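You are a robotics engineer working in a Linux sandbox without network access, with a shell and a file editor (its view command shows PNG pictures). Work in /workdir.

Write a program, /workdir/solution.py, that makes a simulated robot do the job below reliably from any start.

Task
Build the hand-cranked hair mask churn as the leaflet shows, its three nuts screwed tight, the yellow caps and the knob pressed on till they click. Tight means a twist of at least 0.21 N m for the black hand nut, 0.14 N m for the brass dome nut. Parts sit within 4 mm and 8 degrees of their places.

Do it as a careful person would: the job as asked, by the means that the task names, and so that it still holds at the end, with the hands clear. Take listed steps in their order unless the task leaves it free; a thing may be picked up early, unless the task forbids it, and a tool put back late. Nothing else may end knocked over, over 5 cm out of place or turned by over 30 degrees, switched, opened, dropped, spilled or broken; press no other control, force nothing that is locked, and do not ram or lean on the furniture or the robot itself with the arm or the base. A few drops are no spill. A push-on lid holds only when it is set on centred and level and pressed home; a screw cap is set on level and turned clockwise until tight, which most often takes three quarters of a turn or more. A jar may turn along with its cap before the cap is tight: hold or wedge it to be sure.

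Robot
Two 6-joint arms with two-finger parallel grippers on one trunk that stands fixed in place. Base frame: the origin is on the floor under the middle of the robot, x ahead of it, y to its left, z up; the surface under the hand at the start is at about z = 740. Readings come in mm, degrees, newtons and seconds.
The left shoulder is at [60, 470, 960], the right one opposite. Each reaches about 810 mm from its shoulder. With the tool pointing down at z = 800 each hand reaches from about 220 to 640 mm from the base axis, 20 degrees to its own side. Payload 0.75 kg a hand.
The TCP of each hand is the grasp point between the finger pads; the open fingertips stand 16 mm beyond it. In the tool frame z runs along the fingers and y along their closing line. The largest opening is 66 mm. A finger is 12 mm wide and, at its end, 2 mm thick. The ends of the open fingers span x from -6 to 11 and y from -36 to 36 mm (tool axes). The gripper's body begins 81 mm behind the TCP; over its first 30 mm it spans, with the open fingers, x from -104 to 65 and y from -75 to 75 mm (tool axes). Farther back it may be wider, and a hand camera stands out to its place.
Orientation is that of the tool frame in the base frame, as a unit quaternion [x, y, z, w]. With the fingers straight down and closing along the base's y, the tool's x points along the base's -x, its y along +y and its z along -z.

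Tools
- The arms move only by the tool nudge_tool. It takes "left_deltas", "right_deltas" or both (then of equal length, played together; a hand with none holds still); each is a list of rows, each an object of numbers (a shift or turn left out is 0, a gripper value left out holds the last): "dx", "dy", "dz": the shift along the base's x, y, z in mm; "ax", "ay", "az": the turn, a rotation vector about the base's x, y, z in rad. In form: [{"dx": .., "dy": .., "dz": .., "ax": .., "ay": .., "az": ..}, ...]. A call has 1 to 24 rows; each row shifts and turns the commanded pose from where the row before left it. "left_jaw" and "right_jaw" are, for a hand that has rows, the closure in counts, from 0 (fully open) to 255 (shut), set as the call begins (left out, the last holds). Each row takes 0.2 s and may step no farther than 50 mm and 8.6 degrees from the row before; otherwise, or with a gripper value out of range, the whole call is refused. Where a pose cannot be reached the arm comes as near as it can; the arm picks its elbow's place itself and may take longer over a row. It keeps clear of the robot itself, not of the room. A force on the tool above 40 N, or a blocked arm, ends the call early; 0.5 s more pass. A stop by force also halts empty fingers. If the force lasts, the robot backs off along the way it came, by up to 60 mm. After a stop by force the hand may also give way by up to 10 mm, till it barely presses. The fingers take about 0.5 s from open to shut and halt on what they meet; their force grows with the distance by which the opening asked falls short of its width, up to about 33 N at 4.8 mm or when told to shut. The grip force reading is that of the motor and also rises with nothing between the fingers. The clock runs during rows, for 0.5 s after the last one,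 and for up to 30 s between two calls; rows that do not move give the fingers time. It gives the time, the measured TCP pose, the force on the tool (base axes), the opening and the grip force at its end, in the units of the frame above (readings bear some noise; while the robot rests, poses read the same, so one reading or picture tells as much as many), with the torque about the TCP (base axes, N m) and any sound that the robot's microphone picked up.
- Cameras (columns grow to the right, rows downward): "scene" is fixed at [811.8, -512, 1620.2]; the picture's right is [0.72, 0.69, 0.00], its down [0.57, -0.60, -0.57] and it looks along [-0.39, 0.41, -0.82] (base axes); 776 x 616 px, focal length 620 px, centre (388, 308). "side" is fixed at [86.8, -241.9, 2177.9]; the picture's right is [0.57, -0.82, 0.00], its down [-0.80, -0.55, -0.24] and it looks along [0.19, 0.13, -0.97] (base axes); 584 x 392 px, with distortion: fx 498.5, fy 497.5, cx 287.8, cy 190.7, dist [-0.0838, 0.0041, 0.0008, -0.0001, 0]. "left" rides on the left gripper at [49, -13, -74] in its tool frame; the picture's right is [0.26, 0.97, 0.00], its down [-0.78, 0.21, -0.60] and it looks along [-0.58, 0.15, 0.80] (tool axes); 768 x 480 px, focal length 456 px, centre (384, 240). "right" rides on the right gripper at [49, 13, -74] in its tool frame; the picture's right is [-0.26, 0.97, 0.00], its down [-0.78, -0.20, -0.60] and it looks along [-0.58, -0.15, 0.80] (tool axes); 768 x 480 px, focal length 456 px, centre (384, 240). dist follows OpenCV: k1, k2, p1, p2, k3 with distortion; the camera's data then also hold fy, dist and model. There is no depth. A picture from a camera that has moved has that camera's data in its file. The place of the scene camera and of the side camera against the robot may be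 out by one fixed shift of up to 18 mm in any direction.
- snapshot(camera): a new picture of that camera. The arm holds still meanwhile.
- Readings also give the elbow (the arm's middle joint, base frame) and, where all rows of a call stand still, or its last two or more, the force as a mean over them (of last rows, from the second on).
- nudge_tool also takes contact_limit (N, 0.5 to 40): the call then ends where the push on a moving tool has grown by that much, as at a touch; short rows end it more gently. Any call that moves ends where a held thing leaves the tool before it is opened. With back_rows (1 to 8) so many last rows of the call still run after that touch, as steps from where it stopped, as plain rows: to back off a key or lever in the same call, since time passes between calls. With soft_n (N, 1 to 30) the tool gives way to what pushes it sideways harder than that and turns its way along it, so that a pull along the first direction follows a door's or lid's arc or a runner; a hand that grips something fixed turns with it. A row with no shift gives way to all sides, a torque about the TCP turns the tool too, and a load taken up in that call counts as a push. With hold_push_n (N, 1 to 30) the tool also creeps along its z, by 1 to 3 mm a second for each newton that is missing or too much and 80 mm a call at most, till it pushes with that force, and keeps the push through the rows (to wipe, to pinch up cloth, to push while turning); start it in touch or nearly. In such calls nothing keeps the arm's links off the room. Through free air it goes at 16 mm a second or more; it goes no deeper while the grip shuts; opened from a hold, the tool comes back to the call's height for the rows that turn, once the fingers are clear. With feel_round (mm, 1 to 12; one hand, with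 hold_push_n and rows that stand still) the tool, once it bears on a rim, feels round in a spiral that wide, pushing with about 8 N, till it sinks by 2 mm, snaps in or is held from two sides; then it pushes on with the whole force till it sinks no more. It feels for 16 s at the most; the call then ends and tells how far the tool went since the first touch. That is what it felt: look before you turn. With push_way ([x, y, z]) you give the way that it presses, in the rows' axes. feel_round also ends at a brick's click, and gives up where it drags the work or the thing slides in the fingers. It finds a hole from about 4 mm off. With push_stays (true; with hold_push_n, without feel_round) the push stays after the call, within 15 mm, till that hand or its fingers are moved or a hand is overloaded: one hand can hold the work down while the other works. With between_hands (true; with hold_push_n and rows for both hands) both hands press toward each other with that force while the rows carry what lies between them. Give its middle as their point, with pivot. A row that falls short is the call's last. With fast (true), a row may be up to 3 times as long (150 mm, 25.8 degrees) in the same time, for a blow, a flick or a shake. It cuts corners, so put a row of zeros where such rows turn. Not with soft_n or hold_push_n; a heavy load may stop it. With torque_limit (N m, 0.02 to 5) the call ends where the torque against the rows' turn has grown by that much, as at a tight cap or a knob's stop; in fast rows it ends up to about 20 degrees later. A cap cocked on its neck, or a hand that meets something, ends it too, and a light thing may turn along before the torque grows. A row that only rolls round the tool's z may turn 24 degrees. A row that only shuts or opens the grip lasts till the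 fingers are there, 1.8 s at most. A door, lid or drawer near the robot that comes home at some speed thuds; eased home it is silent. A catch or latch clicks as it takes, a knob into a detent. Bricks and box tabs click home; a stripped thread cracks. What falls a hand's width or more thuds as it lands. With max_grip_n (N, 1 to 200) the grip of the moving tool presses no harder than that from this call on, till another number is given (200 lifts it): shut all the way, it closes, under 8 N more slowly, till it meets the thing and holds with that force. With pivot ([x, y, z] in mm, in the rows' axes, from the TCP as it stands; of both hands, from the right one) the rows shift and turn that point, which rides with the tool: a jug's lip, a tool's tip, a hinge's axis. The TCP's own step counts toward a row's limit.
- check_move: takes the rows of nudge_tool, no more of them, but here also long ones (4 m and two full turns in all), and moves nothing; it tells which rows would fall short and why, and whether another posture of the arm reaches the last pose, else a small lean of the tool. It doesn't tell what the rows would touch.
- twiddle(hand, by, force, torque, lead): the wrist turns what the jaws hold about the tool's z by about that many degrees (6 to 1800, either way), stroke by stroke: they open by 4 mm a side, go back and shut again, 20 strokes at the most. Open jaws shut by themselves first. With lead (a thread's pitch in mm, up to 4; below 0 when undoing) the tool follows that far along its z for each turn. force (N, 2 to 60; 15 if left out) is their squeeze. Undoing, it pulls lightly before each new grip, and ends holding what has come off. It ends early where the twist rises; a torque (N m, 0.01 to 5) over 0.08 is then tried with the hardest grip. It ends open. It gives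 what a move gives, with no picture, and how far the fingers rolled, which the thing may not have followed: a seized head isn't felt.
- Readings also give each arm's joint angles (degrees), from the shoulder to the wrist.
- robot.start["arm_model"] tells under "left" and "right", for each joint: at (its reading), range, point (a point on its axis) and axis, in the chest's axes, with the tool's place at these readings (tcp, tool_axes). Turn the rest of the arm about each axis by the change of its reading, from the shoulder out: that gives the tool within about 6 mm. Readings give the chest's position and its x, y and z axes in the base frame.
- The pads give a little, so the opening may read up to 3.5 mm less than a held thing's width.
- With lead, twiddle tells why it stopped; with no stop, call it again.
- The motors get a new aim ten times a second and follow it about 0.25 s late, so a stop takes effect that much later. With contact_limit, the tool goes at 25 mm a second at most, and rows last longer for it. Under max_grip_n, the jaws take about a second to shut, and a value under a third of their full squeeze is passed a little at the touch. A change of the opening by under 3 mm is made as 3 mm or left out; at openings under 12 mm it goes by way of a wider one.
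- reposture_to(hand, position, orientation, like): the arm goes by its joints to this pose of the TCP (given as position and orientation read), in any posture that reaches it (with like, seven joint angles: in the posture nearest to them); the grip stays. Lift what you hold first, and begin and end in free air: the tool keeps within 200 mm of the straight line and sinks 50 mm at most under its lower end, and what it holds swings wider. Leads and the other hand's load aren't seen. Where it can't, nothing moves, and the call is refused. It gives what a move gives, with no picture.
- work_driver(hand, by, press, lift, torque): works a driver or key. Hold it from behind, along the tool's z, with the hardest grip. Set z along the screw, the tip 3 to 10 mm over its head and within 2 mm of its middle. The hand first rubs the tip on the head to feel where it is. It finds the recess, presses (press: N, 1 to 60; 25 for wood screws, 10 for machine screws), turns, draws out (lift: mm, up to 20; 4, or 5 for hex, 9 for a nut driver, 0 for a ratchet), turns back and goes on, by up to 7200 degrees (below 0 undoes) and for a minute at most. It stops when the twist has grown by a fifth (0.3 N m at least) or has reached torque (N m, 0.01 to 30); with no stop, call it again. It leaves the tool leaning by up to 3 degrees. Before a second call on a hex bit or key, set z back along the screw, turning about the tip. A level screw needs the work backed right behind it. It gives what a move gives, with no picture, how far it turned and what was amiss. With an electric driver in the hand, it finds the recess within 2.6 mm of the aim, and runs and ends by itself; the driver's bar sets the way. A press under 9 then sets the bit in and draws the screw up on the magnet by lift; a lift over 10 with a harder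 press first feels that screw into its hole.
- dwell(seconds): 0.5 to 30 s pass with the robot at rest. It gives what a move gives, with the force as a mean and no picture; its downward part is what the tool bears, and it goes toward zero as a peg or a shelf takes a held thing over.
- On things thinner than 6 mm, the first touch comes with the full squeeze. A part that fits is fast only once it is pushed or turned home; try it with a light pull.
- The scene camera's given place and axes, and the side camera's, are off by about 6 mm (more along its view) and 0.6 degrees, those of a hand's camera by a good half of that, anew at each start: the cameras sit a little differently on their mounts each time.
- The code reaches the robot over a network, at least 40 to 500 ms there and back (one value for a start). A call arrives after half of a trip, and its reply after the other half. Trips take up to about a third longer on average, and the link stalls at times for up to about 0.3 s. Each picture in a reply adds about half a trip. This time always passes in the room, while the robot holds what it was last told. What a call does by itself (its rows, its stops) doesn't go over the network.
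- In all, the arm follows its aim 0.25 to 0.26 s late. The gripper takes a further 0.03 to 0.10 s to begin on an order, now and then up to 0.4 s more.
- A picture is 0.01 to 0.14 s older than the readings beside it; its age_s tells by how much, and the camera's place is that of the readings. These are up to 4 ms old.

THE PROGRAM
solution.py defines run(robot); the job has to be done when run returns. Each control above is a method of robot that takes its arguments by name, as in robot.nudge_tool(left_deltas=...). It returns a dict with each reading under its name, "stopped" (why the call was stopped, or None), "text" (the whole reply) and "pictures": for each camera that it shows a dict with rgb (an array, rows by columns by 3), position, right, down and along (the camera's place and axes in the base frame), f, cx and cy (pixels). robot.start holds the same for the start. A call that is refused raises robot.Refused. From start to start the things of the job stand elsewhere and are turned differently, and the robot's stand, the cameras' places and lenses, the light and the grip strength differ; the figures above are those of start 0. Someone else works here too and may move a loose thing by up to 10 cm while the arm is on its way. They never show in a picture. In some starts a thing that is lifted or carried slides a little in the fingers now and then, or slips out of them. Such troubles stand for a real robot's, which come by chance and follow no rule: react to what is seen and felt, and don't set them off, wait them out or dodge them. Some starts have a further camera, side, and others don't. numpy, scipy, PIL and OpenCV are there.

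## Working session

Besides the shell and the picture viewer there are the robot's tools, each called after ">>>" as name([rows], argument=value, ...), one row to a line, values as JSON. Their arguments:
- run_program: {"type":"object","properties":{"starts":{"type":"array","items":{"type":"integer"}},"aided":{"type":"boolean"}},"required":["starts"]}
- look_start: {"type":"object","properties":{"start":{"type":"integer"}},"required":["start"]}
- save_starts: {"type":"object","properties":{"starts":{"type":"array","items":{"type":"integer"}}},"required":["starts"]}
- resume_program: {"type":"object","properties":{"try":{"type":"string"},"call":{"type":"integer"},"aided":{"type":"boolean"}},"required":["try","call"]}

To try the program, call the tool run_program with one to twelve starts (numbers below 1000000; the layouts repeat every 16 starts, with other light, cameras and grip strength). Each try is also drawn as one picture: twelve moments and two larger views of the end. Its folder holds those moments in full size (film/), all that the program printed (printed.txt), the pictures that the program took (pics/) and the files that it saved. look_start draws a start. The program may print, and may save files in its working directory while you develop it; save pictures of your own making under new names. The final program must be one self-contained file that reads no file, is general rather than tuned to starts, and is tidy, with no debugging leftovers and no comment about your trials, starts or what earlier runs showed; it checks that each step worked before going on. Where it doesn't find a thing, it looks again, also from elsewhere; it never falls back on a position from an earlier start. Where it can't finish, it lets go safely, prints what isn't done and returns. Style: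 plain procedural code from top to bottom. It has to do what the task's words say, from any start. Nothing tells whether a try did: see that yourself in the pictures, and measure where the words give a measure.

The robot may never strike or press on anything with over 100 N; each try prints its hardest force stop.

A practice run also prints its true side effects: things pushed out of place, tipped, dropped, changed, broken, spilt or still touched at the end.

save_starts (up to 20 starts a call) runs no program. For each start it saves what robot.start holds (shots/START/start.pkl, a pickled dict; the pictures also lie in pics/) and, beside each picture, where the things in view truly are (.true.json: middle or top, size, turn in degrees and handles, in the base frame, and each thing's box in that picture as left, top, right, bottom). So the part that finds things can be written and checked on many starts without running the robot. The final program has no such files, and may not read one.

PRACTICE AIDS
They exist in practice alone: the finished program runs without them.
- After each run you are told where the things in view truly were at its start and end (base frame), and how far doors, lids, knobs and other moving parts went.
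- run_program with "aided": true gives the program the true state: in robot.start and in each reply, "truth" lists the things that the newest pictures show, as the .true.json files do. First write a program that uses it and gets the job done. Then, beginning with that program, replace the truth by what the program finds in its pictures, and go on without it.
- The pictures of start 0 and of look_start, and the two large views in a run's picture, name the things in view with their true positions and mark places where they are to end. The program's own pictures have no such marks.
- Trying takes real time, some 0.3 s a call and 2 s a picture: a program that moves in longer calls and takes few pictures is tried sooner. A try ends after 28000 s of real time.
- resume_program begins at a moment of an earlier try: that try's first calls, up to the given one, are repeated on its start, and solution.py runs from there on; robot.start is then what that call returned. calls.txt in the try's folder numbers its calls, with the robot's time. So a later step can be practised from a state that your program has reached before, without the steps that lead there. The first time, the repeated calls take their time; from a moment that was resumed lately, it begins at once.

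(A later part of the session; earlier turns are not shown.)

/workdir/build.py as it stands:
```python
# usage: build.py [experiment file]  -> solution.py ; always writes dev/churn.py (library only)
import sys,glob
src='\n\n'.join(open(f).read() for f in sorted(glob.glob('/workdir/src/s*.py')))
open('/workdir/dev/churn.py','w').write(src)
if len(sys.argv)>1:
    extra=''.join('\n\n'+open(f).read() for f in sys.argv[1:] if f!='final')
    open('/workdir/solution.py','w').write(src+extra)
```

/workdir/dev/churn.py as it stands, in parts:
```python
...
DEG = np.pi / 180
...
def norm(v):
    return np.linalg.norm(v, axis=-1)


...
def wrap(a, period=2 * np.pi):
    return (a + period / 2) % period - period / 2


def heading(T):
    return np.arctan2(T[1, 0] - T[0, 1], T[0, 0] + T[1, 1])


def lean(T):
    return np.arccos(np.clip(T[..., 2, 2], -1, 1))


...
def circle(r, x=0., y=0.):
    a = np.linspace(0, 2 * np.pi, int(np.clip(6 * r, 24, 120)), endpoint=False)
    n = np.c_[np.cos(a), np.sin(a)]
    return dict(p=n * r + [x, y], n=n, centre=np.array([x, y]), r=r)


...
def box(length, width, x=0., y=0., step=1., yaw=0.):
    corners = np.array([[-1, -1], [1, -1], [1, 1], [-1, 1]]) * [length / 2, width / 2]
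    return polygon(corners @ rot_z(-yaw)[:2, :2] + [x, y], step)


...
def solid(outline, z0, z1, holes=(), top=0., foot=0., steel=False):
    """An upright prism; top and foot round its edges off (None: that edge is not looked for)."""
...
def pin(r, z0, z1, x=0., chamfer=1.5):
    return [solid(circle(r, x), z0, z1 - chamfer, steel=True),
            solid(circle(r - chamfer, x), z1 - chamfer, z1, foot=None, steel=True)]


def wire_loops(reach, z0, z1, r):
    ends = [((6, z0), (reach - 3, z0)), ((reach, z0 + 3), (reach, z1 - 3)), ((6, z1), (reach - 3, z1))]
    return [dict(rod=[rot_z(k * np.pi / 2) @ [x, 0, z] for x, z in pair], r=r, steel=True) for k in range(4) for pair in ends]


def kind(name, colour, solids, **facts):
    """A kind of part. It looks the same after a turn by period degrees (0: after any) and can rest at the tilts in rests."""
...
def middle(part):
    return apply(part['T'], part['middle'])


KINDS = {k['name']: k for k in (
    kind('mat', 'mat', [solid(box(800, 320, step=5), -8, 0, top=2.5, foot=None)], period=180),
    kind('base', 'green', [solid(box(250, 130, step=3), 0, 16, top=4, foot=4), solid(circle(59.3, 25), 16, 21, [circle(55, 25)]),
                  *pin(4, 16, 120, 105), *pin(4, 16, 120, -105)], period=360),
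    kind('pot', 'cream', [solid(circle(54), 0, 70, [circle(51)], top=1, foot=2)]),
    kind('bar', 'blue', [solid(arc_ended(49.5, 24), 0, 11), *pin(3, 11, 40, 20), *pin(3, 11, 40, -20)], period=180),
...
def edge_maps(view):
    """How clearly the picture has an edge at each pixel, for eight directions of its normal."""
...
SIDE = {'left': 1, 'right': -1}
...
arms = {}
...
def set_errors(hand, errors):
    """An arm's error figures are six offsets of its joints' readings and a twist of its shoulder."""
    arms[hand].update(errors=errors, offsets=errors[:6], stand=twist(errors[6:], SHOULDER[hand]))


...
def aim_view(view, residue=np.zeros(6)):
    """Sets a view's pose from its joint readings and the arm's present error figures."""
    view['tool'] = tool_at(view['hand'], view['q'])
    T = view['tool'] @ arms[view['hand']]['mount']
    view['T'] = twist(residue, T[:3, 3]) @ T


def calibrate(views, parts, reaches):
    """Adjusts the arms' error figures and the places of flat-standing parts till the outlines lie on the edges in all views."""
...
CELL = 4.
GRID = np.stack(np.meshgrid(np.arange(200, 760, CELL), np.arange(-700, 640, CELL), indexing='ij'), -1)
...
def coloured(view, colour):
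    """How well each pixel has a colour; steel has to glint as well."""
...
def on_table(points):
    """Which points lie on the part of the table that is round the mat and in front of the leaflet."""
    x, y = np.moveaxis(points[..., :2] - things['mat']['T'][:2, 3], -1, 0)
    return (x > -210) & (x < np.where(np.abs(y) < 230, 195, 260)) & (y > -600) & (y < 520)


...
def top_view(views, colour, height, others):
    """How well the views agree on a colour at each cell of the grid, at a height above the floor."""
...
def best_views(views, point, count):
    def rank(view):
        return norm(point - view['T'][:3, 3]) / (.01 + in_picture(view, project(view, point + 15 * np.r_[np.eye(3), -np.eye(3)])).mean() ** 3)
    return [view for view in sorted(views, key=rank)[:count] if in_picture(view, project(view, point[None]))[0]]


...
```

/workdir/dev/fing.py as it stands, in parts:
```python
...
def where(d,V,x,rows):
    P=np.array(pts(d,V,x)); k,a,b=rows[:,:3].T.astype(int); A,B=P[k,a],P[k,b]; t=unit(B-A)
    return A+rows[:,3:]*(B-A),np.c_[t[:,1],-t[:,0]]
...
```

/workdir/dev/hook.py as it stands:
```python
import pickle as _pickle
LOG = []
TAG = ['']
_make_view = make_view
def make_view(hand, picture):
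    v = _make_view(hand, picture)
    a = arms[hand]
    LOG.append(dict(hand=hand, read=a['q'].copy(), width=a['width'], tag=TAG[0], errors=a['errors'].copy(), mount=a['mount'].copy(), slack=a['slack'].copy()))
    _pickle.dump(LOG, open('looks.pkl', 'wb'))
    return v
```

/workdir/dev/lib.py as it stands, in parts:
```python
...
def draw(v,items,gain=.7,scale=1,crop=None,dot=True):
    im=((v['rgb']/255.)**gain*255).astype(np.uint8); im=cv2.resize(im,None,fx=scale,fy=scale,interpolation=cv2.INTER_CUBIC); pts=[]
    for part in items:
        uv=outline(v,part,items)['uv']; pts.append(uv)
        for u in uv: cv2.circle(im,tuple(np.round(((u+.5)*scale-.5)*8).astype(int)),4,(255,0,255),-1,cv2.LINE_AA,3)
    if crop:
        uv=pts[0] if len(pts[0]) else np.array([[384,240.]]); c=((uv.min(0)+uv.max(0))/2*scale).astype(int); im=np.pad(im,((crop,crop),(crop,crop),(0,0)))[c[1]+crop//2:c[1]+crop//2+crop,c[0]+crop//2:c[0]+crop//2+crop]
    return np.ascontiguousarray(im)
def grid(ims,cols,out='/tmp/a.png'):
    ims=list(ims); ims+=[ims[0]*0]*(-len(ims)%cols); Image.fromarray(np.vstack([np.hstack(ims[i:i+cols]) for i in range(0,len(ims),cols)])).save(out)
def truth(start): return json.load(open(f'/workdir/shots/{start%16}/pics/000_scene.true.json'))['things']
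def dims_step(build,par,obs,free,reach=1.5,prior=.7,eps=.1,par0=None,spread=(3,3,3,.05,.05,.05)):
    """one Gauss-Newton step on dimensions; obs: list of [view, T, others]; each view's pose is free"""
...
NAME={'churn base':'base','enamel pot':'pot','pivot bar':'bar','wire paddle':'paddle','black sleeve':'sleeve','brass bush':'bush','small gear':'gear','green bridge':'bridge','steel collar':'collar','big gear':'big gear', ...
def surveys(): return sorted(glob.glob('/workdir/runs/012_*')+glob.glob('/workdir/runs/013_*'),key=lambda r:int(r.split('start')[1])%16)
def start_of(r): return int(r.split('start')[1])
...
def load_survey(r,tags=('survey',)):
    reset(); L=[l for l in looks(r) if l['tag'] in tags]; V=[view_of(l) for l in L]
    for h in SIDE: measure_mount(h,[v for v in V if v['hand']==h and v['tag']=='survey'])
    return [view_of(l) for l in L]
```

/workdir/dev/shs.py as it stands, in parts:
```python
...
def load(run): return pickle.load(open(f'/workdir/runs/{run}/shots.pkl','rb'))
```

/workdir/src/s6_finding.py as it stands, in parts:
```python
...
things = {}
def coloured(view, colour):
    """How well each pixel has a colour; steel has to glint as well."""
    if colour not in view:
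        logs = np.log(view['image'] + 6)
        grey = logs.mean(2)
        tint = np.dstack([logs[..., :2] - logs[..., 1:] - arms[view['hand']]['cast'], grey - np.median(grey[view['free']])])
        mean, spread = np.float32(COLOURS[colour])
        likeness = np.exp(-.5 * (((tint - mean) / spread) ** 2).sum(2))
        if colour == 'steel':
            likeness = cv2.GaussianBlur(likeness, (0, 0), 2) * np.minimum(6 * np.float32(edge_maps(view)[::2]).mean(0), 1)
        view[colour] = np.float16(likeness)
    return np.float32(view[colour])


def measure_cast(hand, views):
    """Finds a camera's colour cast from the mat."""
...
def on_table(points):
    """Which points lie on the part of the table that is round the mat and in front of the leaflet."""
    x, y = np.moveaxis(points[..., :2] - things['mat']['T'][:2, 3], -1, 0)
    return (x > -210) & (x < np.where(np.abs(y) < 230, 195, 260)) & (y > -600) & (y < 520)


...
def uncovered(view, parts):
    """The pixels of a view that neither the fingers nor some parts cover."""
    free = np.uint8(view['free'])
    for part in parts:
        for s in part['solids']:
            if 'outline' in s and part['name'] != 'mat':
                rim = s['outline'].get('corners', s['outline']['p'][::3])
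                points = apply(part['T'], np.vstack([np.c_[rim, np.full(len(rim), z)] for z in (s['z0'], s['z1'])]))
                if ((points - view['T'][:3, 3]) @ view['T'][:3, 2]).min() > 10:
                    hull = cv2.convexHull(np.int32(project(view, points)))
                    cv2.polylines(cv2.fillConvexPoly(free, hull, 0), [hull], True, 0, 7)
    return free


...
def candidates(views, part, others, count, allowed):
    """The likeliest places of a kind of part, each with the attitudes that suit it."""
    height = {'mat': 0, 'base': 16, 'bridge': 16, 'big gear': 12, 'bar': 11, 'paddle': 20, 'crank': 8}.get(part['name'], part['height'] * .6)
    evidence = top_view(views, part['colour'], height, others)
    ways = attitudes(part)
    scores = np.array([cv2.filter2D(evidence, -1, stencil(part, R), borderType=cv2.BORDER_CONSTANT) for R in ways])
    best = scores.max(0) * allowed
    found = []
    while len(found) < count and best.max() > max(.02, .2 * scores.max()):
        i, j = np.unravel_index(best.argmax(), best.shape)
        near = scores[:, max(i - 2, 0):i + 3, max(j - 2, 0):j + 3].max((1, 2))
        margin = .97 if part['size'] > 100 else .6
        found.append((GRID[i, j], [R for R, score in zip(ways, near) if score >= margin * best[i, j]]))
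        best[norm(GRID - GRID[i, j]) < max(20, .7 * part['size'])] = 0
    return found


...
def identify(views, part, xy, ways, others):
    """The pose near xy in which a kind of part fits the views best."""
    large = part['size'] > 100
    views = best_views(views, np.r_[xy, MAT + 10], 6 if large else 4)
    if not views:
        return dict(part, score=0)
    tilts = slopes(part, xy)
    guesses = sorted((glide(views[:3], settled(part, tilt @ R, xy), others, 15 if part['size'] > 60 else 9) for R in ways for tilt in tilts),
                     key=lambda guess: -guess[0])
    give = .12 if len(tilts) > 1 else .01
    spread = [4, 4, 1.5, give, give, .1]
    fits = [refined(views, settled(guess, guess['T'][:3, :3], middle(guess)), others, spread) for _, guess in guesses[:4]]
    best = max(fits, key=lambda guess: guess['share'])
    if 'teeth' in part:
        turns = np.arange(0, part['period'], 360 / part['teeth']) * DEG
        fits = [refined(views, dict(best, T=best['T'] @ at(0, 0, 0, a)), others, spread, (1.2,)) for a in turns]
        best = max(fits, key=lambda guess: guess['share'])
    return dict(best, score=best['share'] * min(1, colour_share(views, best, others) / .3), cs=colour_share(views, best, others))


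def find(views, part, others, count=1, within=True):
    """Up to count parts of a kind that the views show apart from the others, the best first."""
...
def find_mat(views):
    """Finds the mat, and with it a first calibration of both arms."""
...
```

View /tmp/a.png

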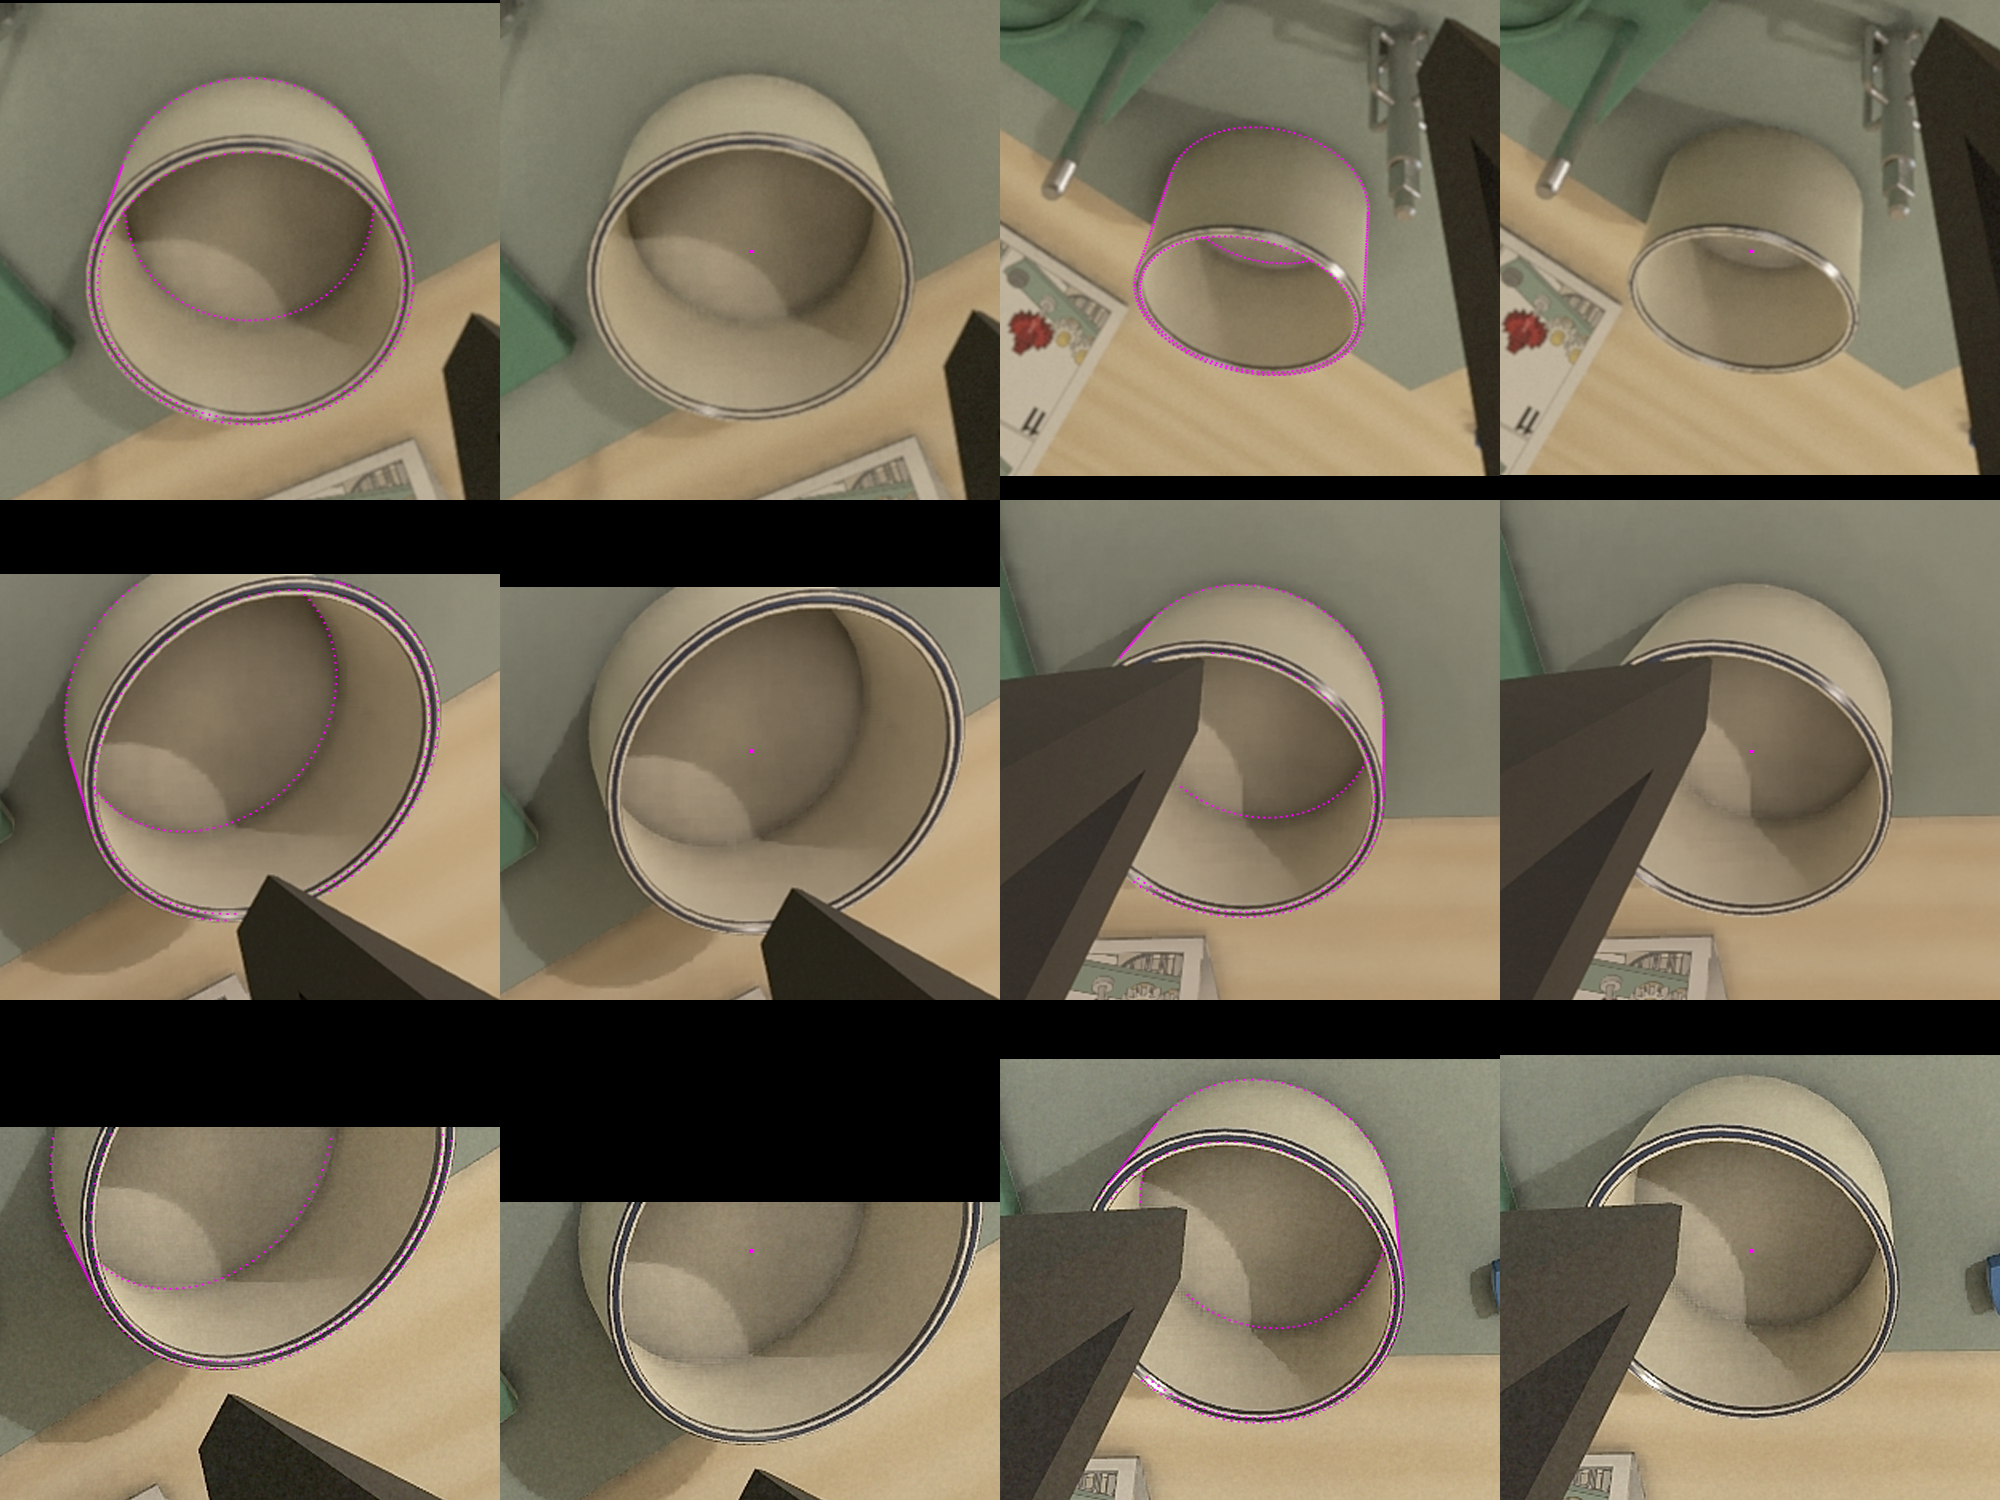

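```bash
cd /workdir && python3 - <<'E'
s=open('src/s6_finding.py').read()
s=s.replace("""            likeness = cv2.GaussianBlur(likeness, (0, 0), 2) * np.minimum(6 * np.float32(edge_maps(view)[::2]).mean(0), 1)
""","""            a, b, c, d = (cv2.GaussianBlur(np.float32(m), (0, 0), 5) for m in edge_maps(view)[::2])
            likeness = cv2.GaussianBlur(likeness, (0, 0), 2) * np.minimum(60 * (a * c + b * d), 1)
""").replace("steel has to glint as well","steel has to show edges that cross as well")
s=s.replace("""    return (x > -210) & (x < np.where(np.abs(y) < 230, 195, 260)) & (y > -600) & (y < 520)
""","""    return (x > -210) & (x < np.where(np.abs(y) < 290, 180, 230)) & (y > -600) & (y < 520)
""")
s=s.replace("'paddle': 20, 'crank': 8}","'paddle': 20, 'crank': 8, 'pot': 10}")
s=s.replace("others, 15 if part['size'] > 60 else 9)","others, {'pot': 36, 'base': 15, 'bridge': 15, 'paddle': 15}.get(part['name'], 9))")
s=s.replace("""    spread = [4, 4, 1.5, give, give, .1]""","""    spread = [4, 4, .3 + 10 * give, give, give, .1]""")
s+='''

def find_all(views, names):
    """Enters the parts of some kinds in things, the clearest first."""
    for least in (.55, .4):
        wanted = [KINDS[name] for name in names if len(of_kind(name)) < KINDS[name]['count']]
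        fits = [guess for part in wanted for guess in find(views, part, list(things.values()), part['count'] - len(of_kind(part['name'])))]
        for guess in sorted(fits, key=lambda guess: -guess['score']):
            count = len(of_kind(guess['name']))
            if guess['score'] > least and count < guess['count'] and all(norm(middle(guess) - middle(p)) > 18 or p['size'] > 100 for p in things.values()):
                things[guess['name'] + ' 2' * count] = guess


def of_kind(name):
    return [part for part in things.values() if part['name'] == name]
'''
open('src/s6_finding.py','w').write(s)
E
python3 build.py; cd dev; cat > t_find.py <<'E'
from lib import *
import time
def whole(r,verbose=True):
    t0=time.time(); V=load_survey(r); things.clear()
    for h in SIDE: measure_cast(h,[v for v in V if v['hand']==h])
    things['mat']=mat=find_mat(V)
    for names in (['base','bridge'],['pot','bar','big gear','sleeve']):
        find_all(V,names); calibrate(V,[p for p in things.values() if lean(p['T'])<.02],(6,5,4,3,2,2,1.5))
    find_all(V,['knob','bush','cap','dome nut','nut','gear']); find_all(V,['crank','paddle','collar'])
    TR=truth(start_of(r)); s=''
    for n,k in KINDS.items():
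        F=of_kind(n)
        if n=='mat': continue
        if len(F)<k['count']: s+=f' MISSING {n}'
        for f in F:
            if f['score']<.55 or verbose: s+=f" [{n} {f['score']:.2f} t{lean(f['T'])/DEG:.0f}]"
        for x in TR:
            if NAME[x['name']]==n and F:
                f=min(F,key=lambda f:norm(middle(f)-x['centre'])); d=middle(f)-x['centre']
                if n=='base': off=d
                ye=wrap(heading(f['T'])/DEG-x['yaw']-180*(n in('base','bridge')),k['period']) if k['period'] and x['tilt']<40 else 0
                if norm(d-off)>4 or abs(lean(f['T'])/DEG-x['tilt'])>5 or abs(ye)>4: s+=f" BAD {n} {(d-off).round(0)} t{lean(f['T'])/DEG:.0f}/{x['tilt']} y{ye:.0f}"
    print(start_of(r),round(time.time()-t0),s,flush=True)
    pickle.dump({k:(p['name'],p['T']) for k,p in things.items()},open(r+'/found.pkl','wb'))
    pickle.dump({h:{k:arms[h][k] for k in('errors','mount','cast')} for h in SIDE},open(r+'/cal.pkl','wb'))
    return V
if __name__=='__main__':
    for i in sys.argv[1:]: V=whole(surveys()[int(i)],len(sys.argv)==2)
    grid([draw(V[j],list(things.values())) for j in (1,8,11,18)],2)
E
export OMP_NUM_THREADS=1; (python3 t_find.py 0 1 2 3 4 5 6 7 > /tmp/o1 2>&1 & python3 t_find.py 8 9 10 11 12 13 14 15 > /tmp/o2 2>&1; wait); cat /tmp/o1 /tmp/o2
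```

```text
96 65  MISSING paddle [nut 0.54 t28] MISSING crank
97 65  MISSING paddle BAD paddle [-168. -240.    6.] t0/0 y-9 MISSING collar MISSING crank
98 61  MISSING paddle BAD paddle [  -1. -277.    6.] t0/0 y-7
99 62  [paddle 0.50 t1] BAD cap [-0. -1. -2.] t6/0 y0
100 56  MISSING paddle [paddle 0.51 t0] BAD paddle [  33. -251.    6.] t0/0 y32
1108 58  MISSING paddle [paddle 0.51 t0] BAD paddle [ 0. -2. -2.] t0/0 y-8 BAD paddle [  33. -251.    6.] t0/0 y23
101 53 
102 50 
103 54  [paddle 0.41 t85] BAD paddle [-118. -228.    6.] t0/0 y-37
104 51  MISSING paddle BAD paddle [ 105. -222.    6.] t0/0 y44 MISSING crank
105 53  MISSING paddle BAD paddle [-141. -238.    6.] t0/0 y-43
106 62 
107 45 
2109 48  MISSING paddle BAD paddle [-226. -162.   -2.] t0/0 y-43 BAD cap [-2. -1. -2.] t7/0 y0
3118 54  MISSING paddle BAD paddle [ 90. 134.  -2.] t0/0 y15 BAD bush [-4. -1. -2.] t0/0 y0 BAD gear [ 4.  1. -2.] t0/0 y0
4127 60  MISSING paddle BAD paddle [-296. -178.    6.] t0/0 y41 [bush 0.44 t54] BAD bush [-3.  2. -3.] t54/90 y0
```

```bash
cd /workdir/dev && cat >> lib.py <<'E'
def load_found(r,skip=()):
    V=load_survey(r); things.clear()
    for h,c in pickle.load(open(r+'/cal.pkl','rb')).items(): arms[h].update(c); set_errors(h,c['errors'])
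    for v in V: aim_view(v)
    for k,(n,T) in pickle.load(open(r+'/found.pkl','rb')).items():
        if n not in skip: things[k]=dict(KINDS[n],T=T)
    return V
E
export OMP_NUM_THREADS=1; cat > /tmp/t.py <<'E'
import sys; sys.path.insert(0,'/workdir/dev')
from lib import *
ims=[]
for i in (0,1,4,9,13,15):
    r=surveys()[i]; V=load_found(r,('crank','paddle','collar'))
    ev=top_view(V,'steel',10,list(things.values())); im=cv2.cvtColor(np.uint8(np.clip(ev*400,0,255)),cv2.COLOR_GRAY2RGB); im[~on_table(GRID),2]+=40
    im=cv2.resize(im,None,fx=3,fy=3,interpolation=cv2.INTER_NEAREST)
    for t in truth(start_of(r)):
        if NAME[t['name']] in ('crank','paddle','collar'): cv2.circle(im,tuple(int(a) for a in ((np.array(t['centre'][:2])-GRID[0,0])/CELL*3)[::-1]),25,(255,0,0),1)
    ims.append(im)
    if i==9: grid([np.hstack([draw(v,[]),cv2.cvtColor(np.uint8(255*coloured(v,'steel')),cv2.COLOR_GRAY2RGB)]) for v in (V[9],V[16],V[19])],1,'/tmp/b.png')
grid(ims,2)
E
python3 /tmp/t.py
```

```text
(no output)
```

View /tmp/a.png

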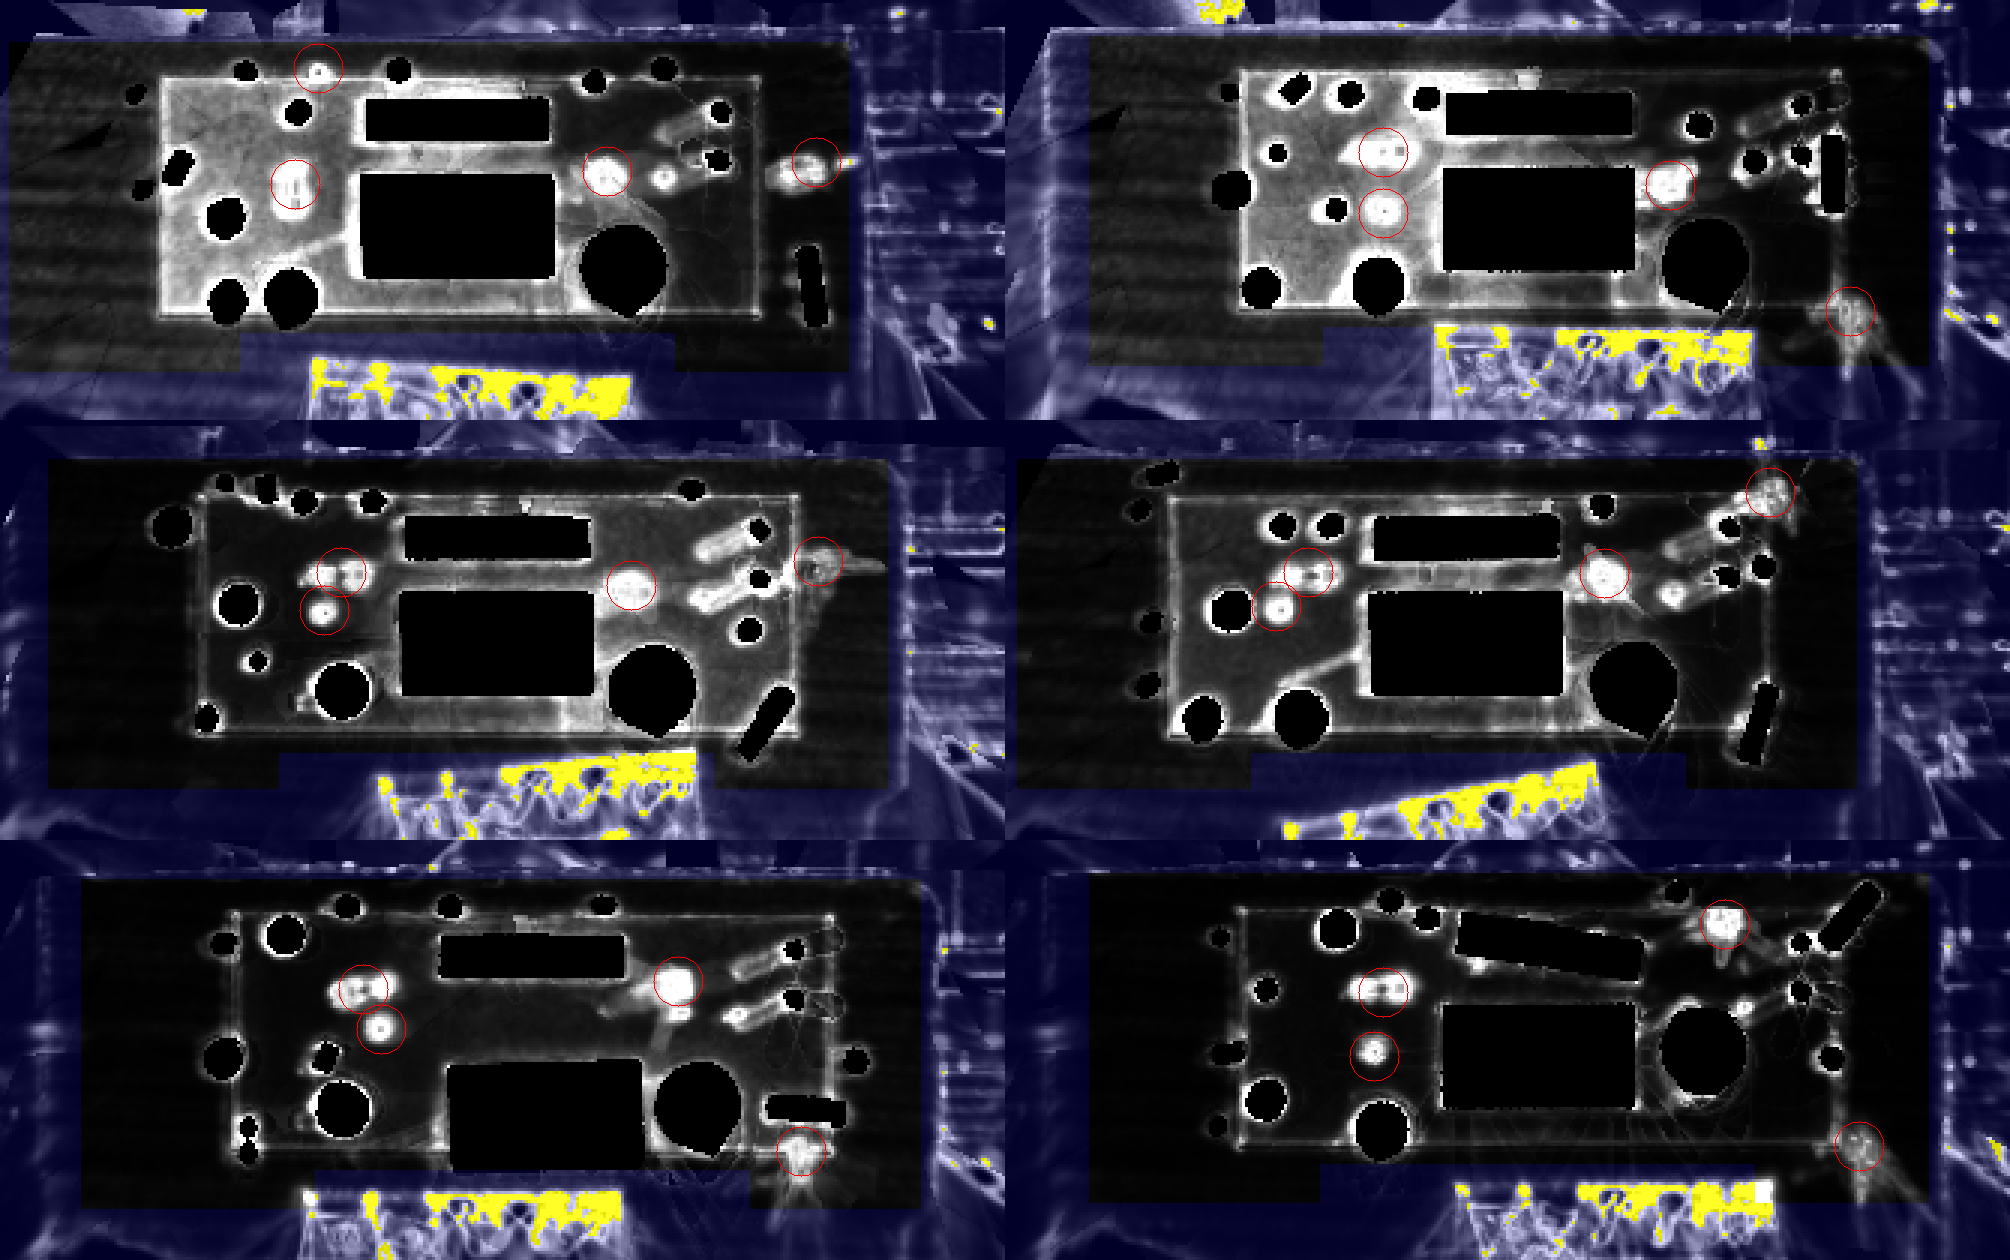

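View /tmp/b.png

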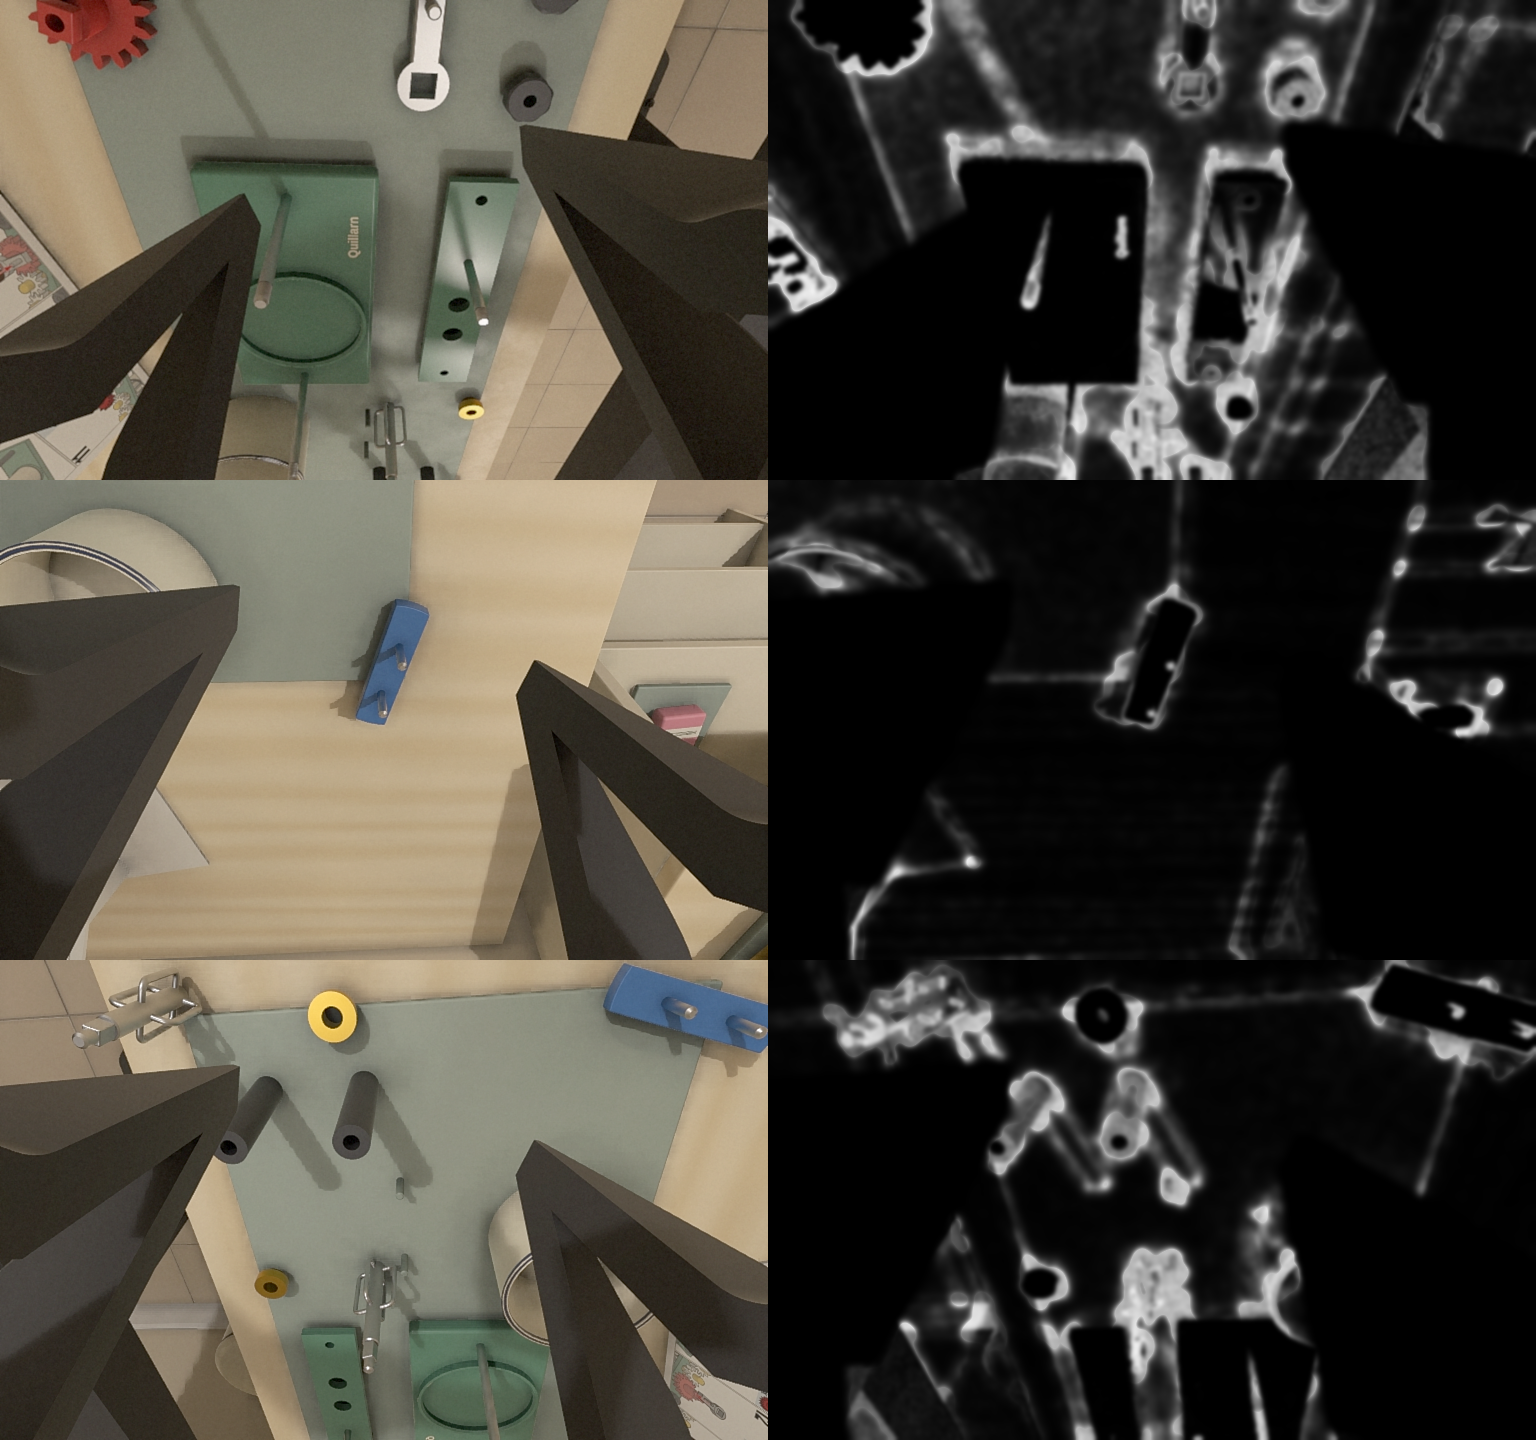

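```bash
cd /workdir && python3 - <<'E'
s=open('src/s6_finding.py').read()
s=s.replace("""            a, b, c, d = (cv2.GaussianBlur(np.float32(m), (0, 0), 5) for m in edge_maps(view)[::2])
            likeness = cv2.GaussianBlur(likeness, (0, 0), 2) * np.minimum(60 * (a * c + b * d), 1)
""","""            corners = cv2.cornerMinEigenVal(cv2.GaussianBlur(grey, (0, 0), 1), 13)
            likeness = np.minimum(2.5 * cv2.GaussianBlur(likeness, (0, 0), 3), 1) * corners / (corners + 6e-4)
""")
s=s.replace("[hull], True, 0, 7)","[hull], True, 0, 11)")
open('src/s6_finding.py','w').write(s)
E
python3 build.py; export OMP_NUM_THREADS=1; python3 /tmp/t.py
```

```text
(no output)
```

View /tmp/a.png

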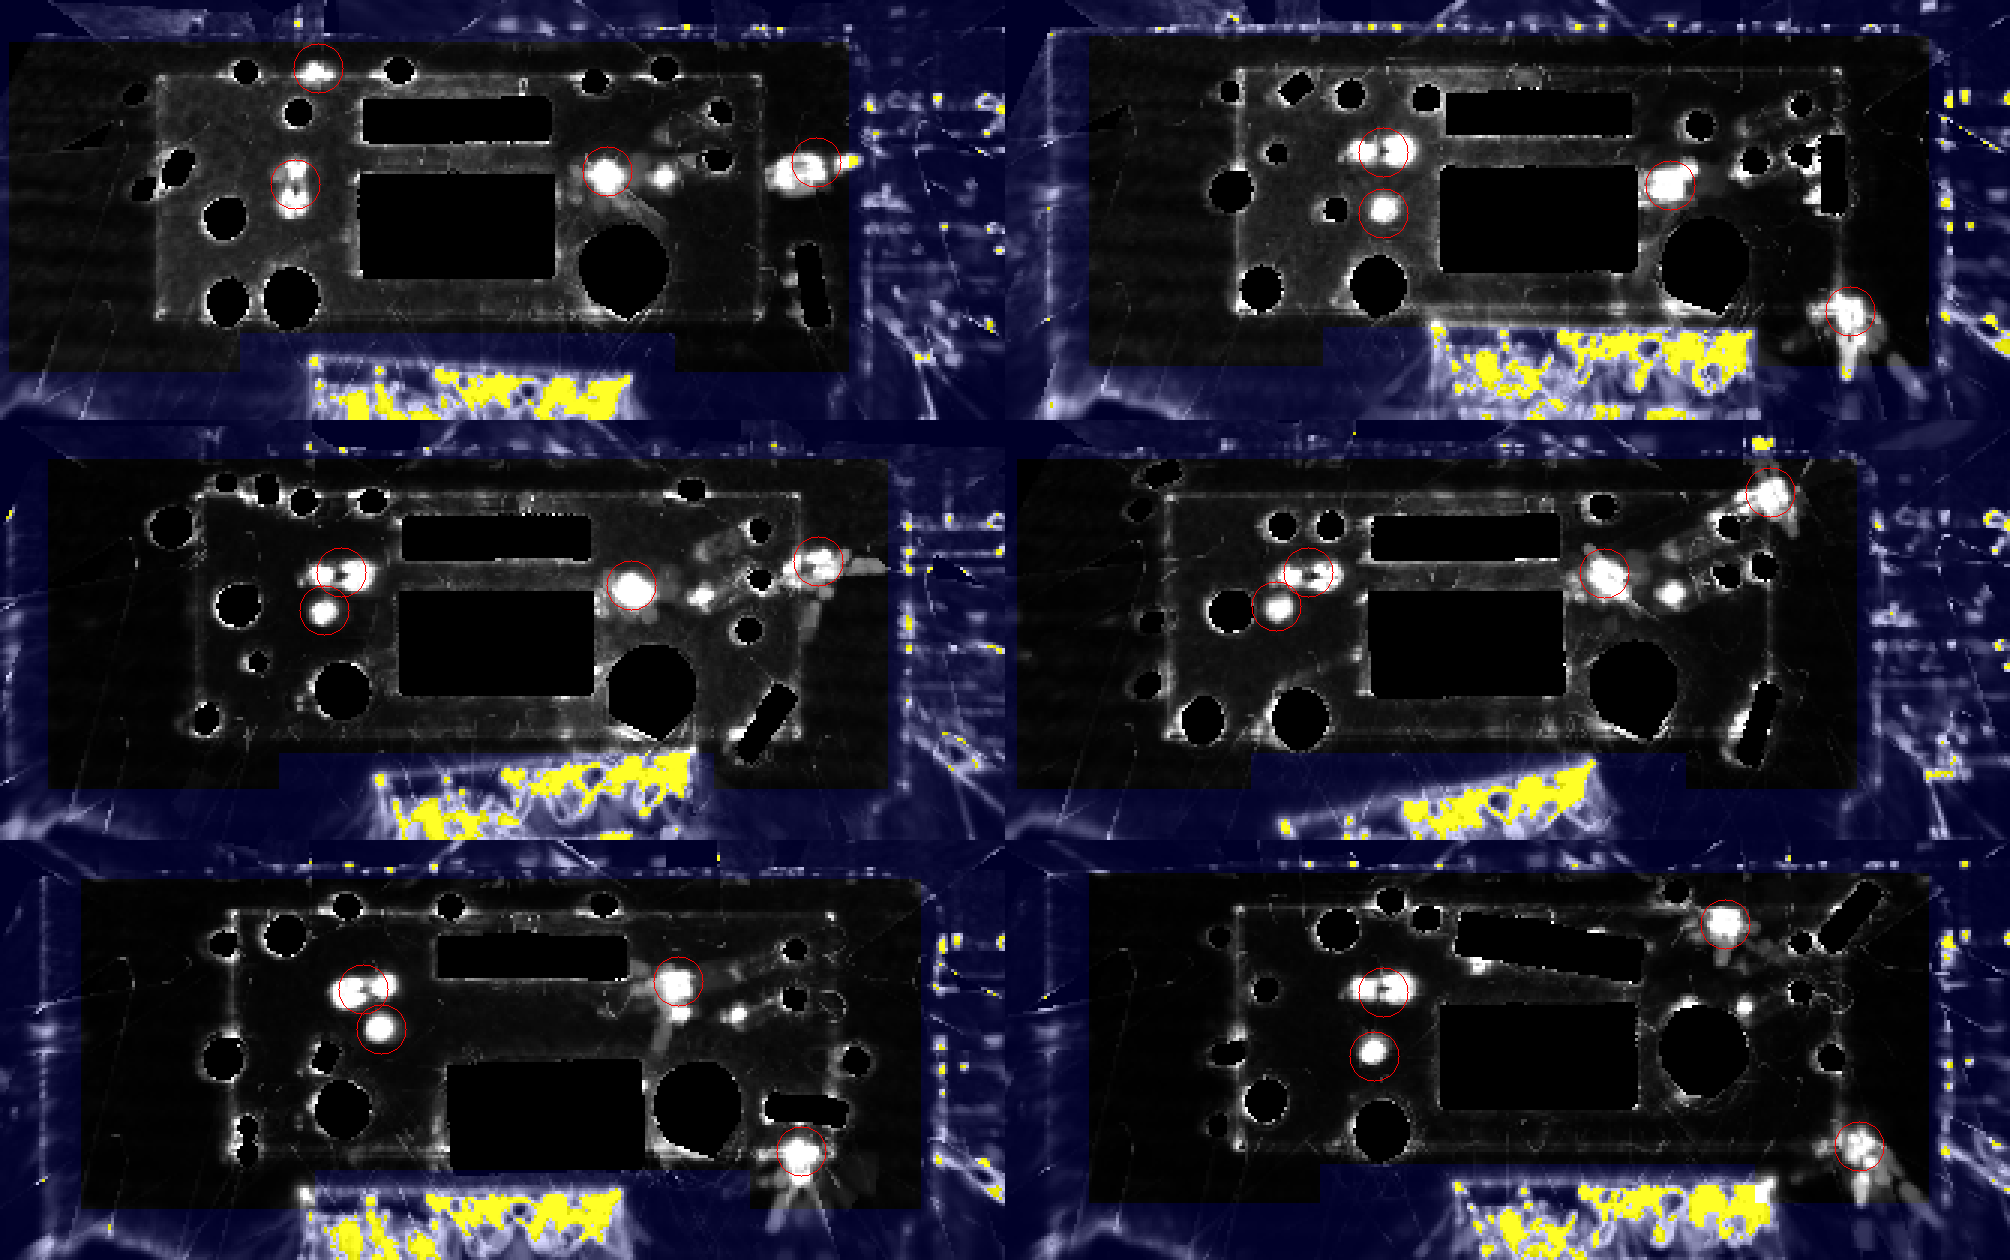

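```bash
cd /workdir/dev; export OMP_NUM_THREADS=1; cat > /tmp/t.py <<'E'
import sys; sys.path.insert(0,'/workdir/dev')
from lib import *
def paddle(p): return [solid(circle(p['r']),0,p['h']),solid(box(p['s'],p['s']),p['h'],p['h2'])]+pin(p['rp'],p['h2'],p['H'],0,1)+wire_loops(p['R'],p['z0'],p['z1'],p['w'])
P=dict(r=6,h=83,s=8,h2=95.5,rp=3.5,H=103,R=16.6,z0=5.4,z1=44.4,w=1.8); obs=[]
for i in (0,2,6,7,11,12):
    r=surveys()[i]; V=load_found(r,('paddle',))
    find_all(V,['paddle'])
    for p in of_kind('paddle'):
        print(start_of(r),round(p['score'],2),round(p['share'],2),round(p['cs'],2),p['T'][:3,3].round(1),round(lean(p['T'])/DEG,1))
        if p['score']>.5:
            for v in best_views(V,middle(p),2):
                obs.append([{k:v[k] for k in('image','f','centre','T','free','rgb')},p['T']])
print([t['size'] for t in truth(1) if t['name'] in('wire paddle','enamel pot')])
p0=dict(P)
for it in range(8): q,sd=dims_step(paddle,P,obs,[a for a in P if a!='H'],reach=2.5 if it<4 else 1.5,prior=1,par0=p0,spread=(1,1,1,.01,.01,.03))
print(' '.join(f'{a}={b:.2f}({sd.get(a,0):.2f})' for a,b in P.items()),q.round(2))
k=kind('x','',paddle(P))
grid([draw(o[0],[dict(k,T=o[1])],scale=2,crop=400) for o in obs[:15]],5)
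E
python3 /tmp/t.py
```

```text
96 0.58 0.58 0.82 [433.  109.1 748.5] 0.1
96 0.56 0.56 0.78 [431.8 338.  753.1] 89.8
98 0.7 0.7 0.79 [333.3 444.1 740.1] 0.2
98 0.64 0.64 0.82 [334.9 167.7 747.9] 0.1
101 0.67 0.67 0.83 [474.4 371.7 747.6] 0.3
101 0.62 0.62 0.82 [416.9 182.1 748.2] 0.0
102 0.61 0.61 0.82 [416.1 174.9 747.3] 0.3
102 0.57 0.57 0.73 [355.1 446.9 752.9] 90.2
106 0.52 0.52 0.85 [396.7 210.4 747.9] 0.4
106 0.5 0.5 0.86 [429.2 284.1 747.8] 0.7
107 0.63 0.63 0.82 [424.7 210.5 748.2] 0.1
107 0.62 0.62 0.78 [354.6 284.5 748.5] 0.1
[[108.0, 108.0, 70.0], [37.0, 37.0, 103.0], [37.0, 37.0, 103.0]]
r=5.86(0.03) h=81.73(0.13) s=7.57(0.07) h2=94.96(0.14) rp=3.48(0.05) H=103.00(0.00) R=16.46(0.03) z0=6.10(0.16) z1=44.62(0.15) w=1.76(0.02) [0.58 0.61 0.52 0.7  0.71 0.73 0.66 0.74 0.7  0.68 0.58 0.64 0.66 0.66 0.62 0.65 0.56 0.63 0.6  0.63 0.6  0.65]
```

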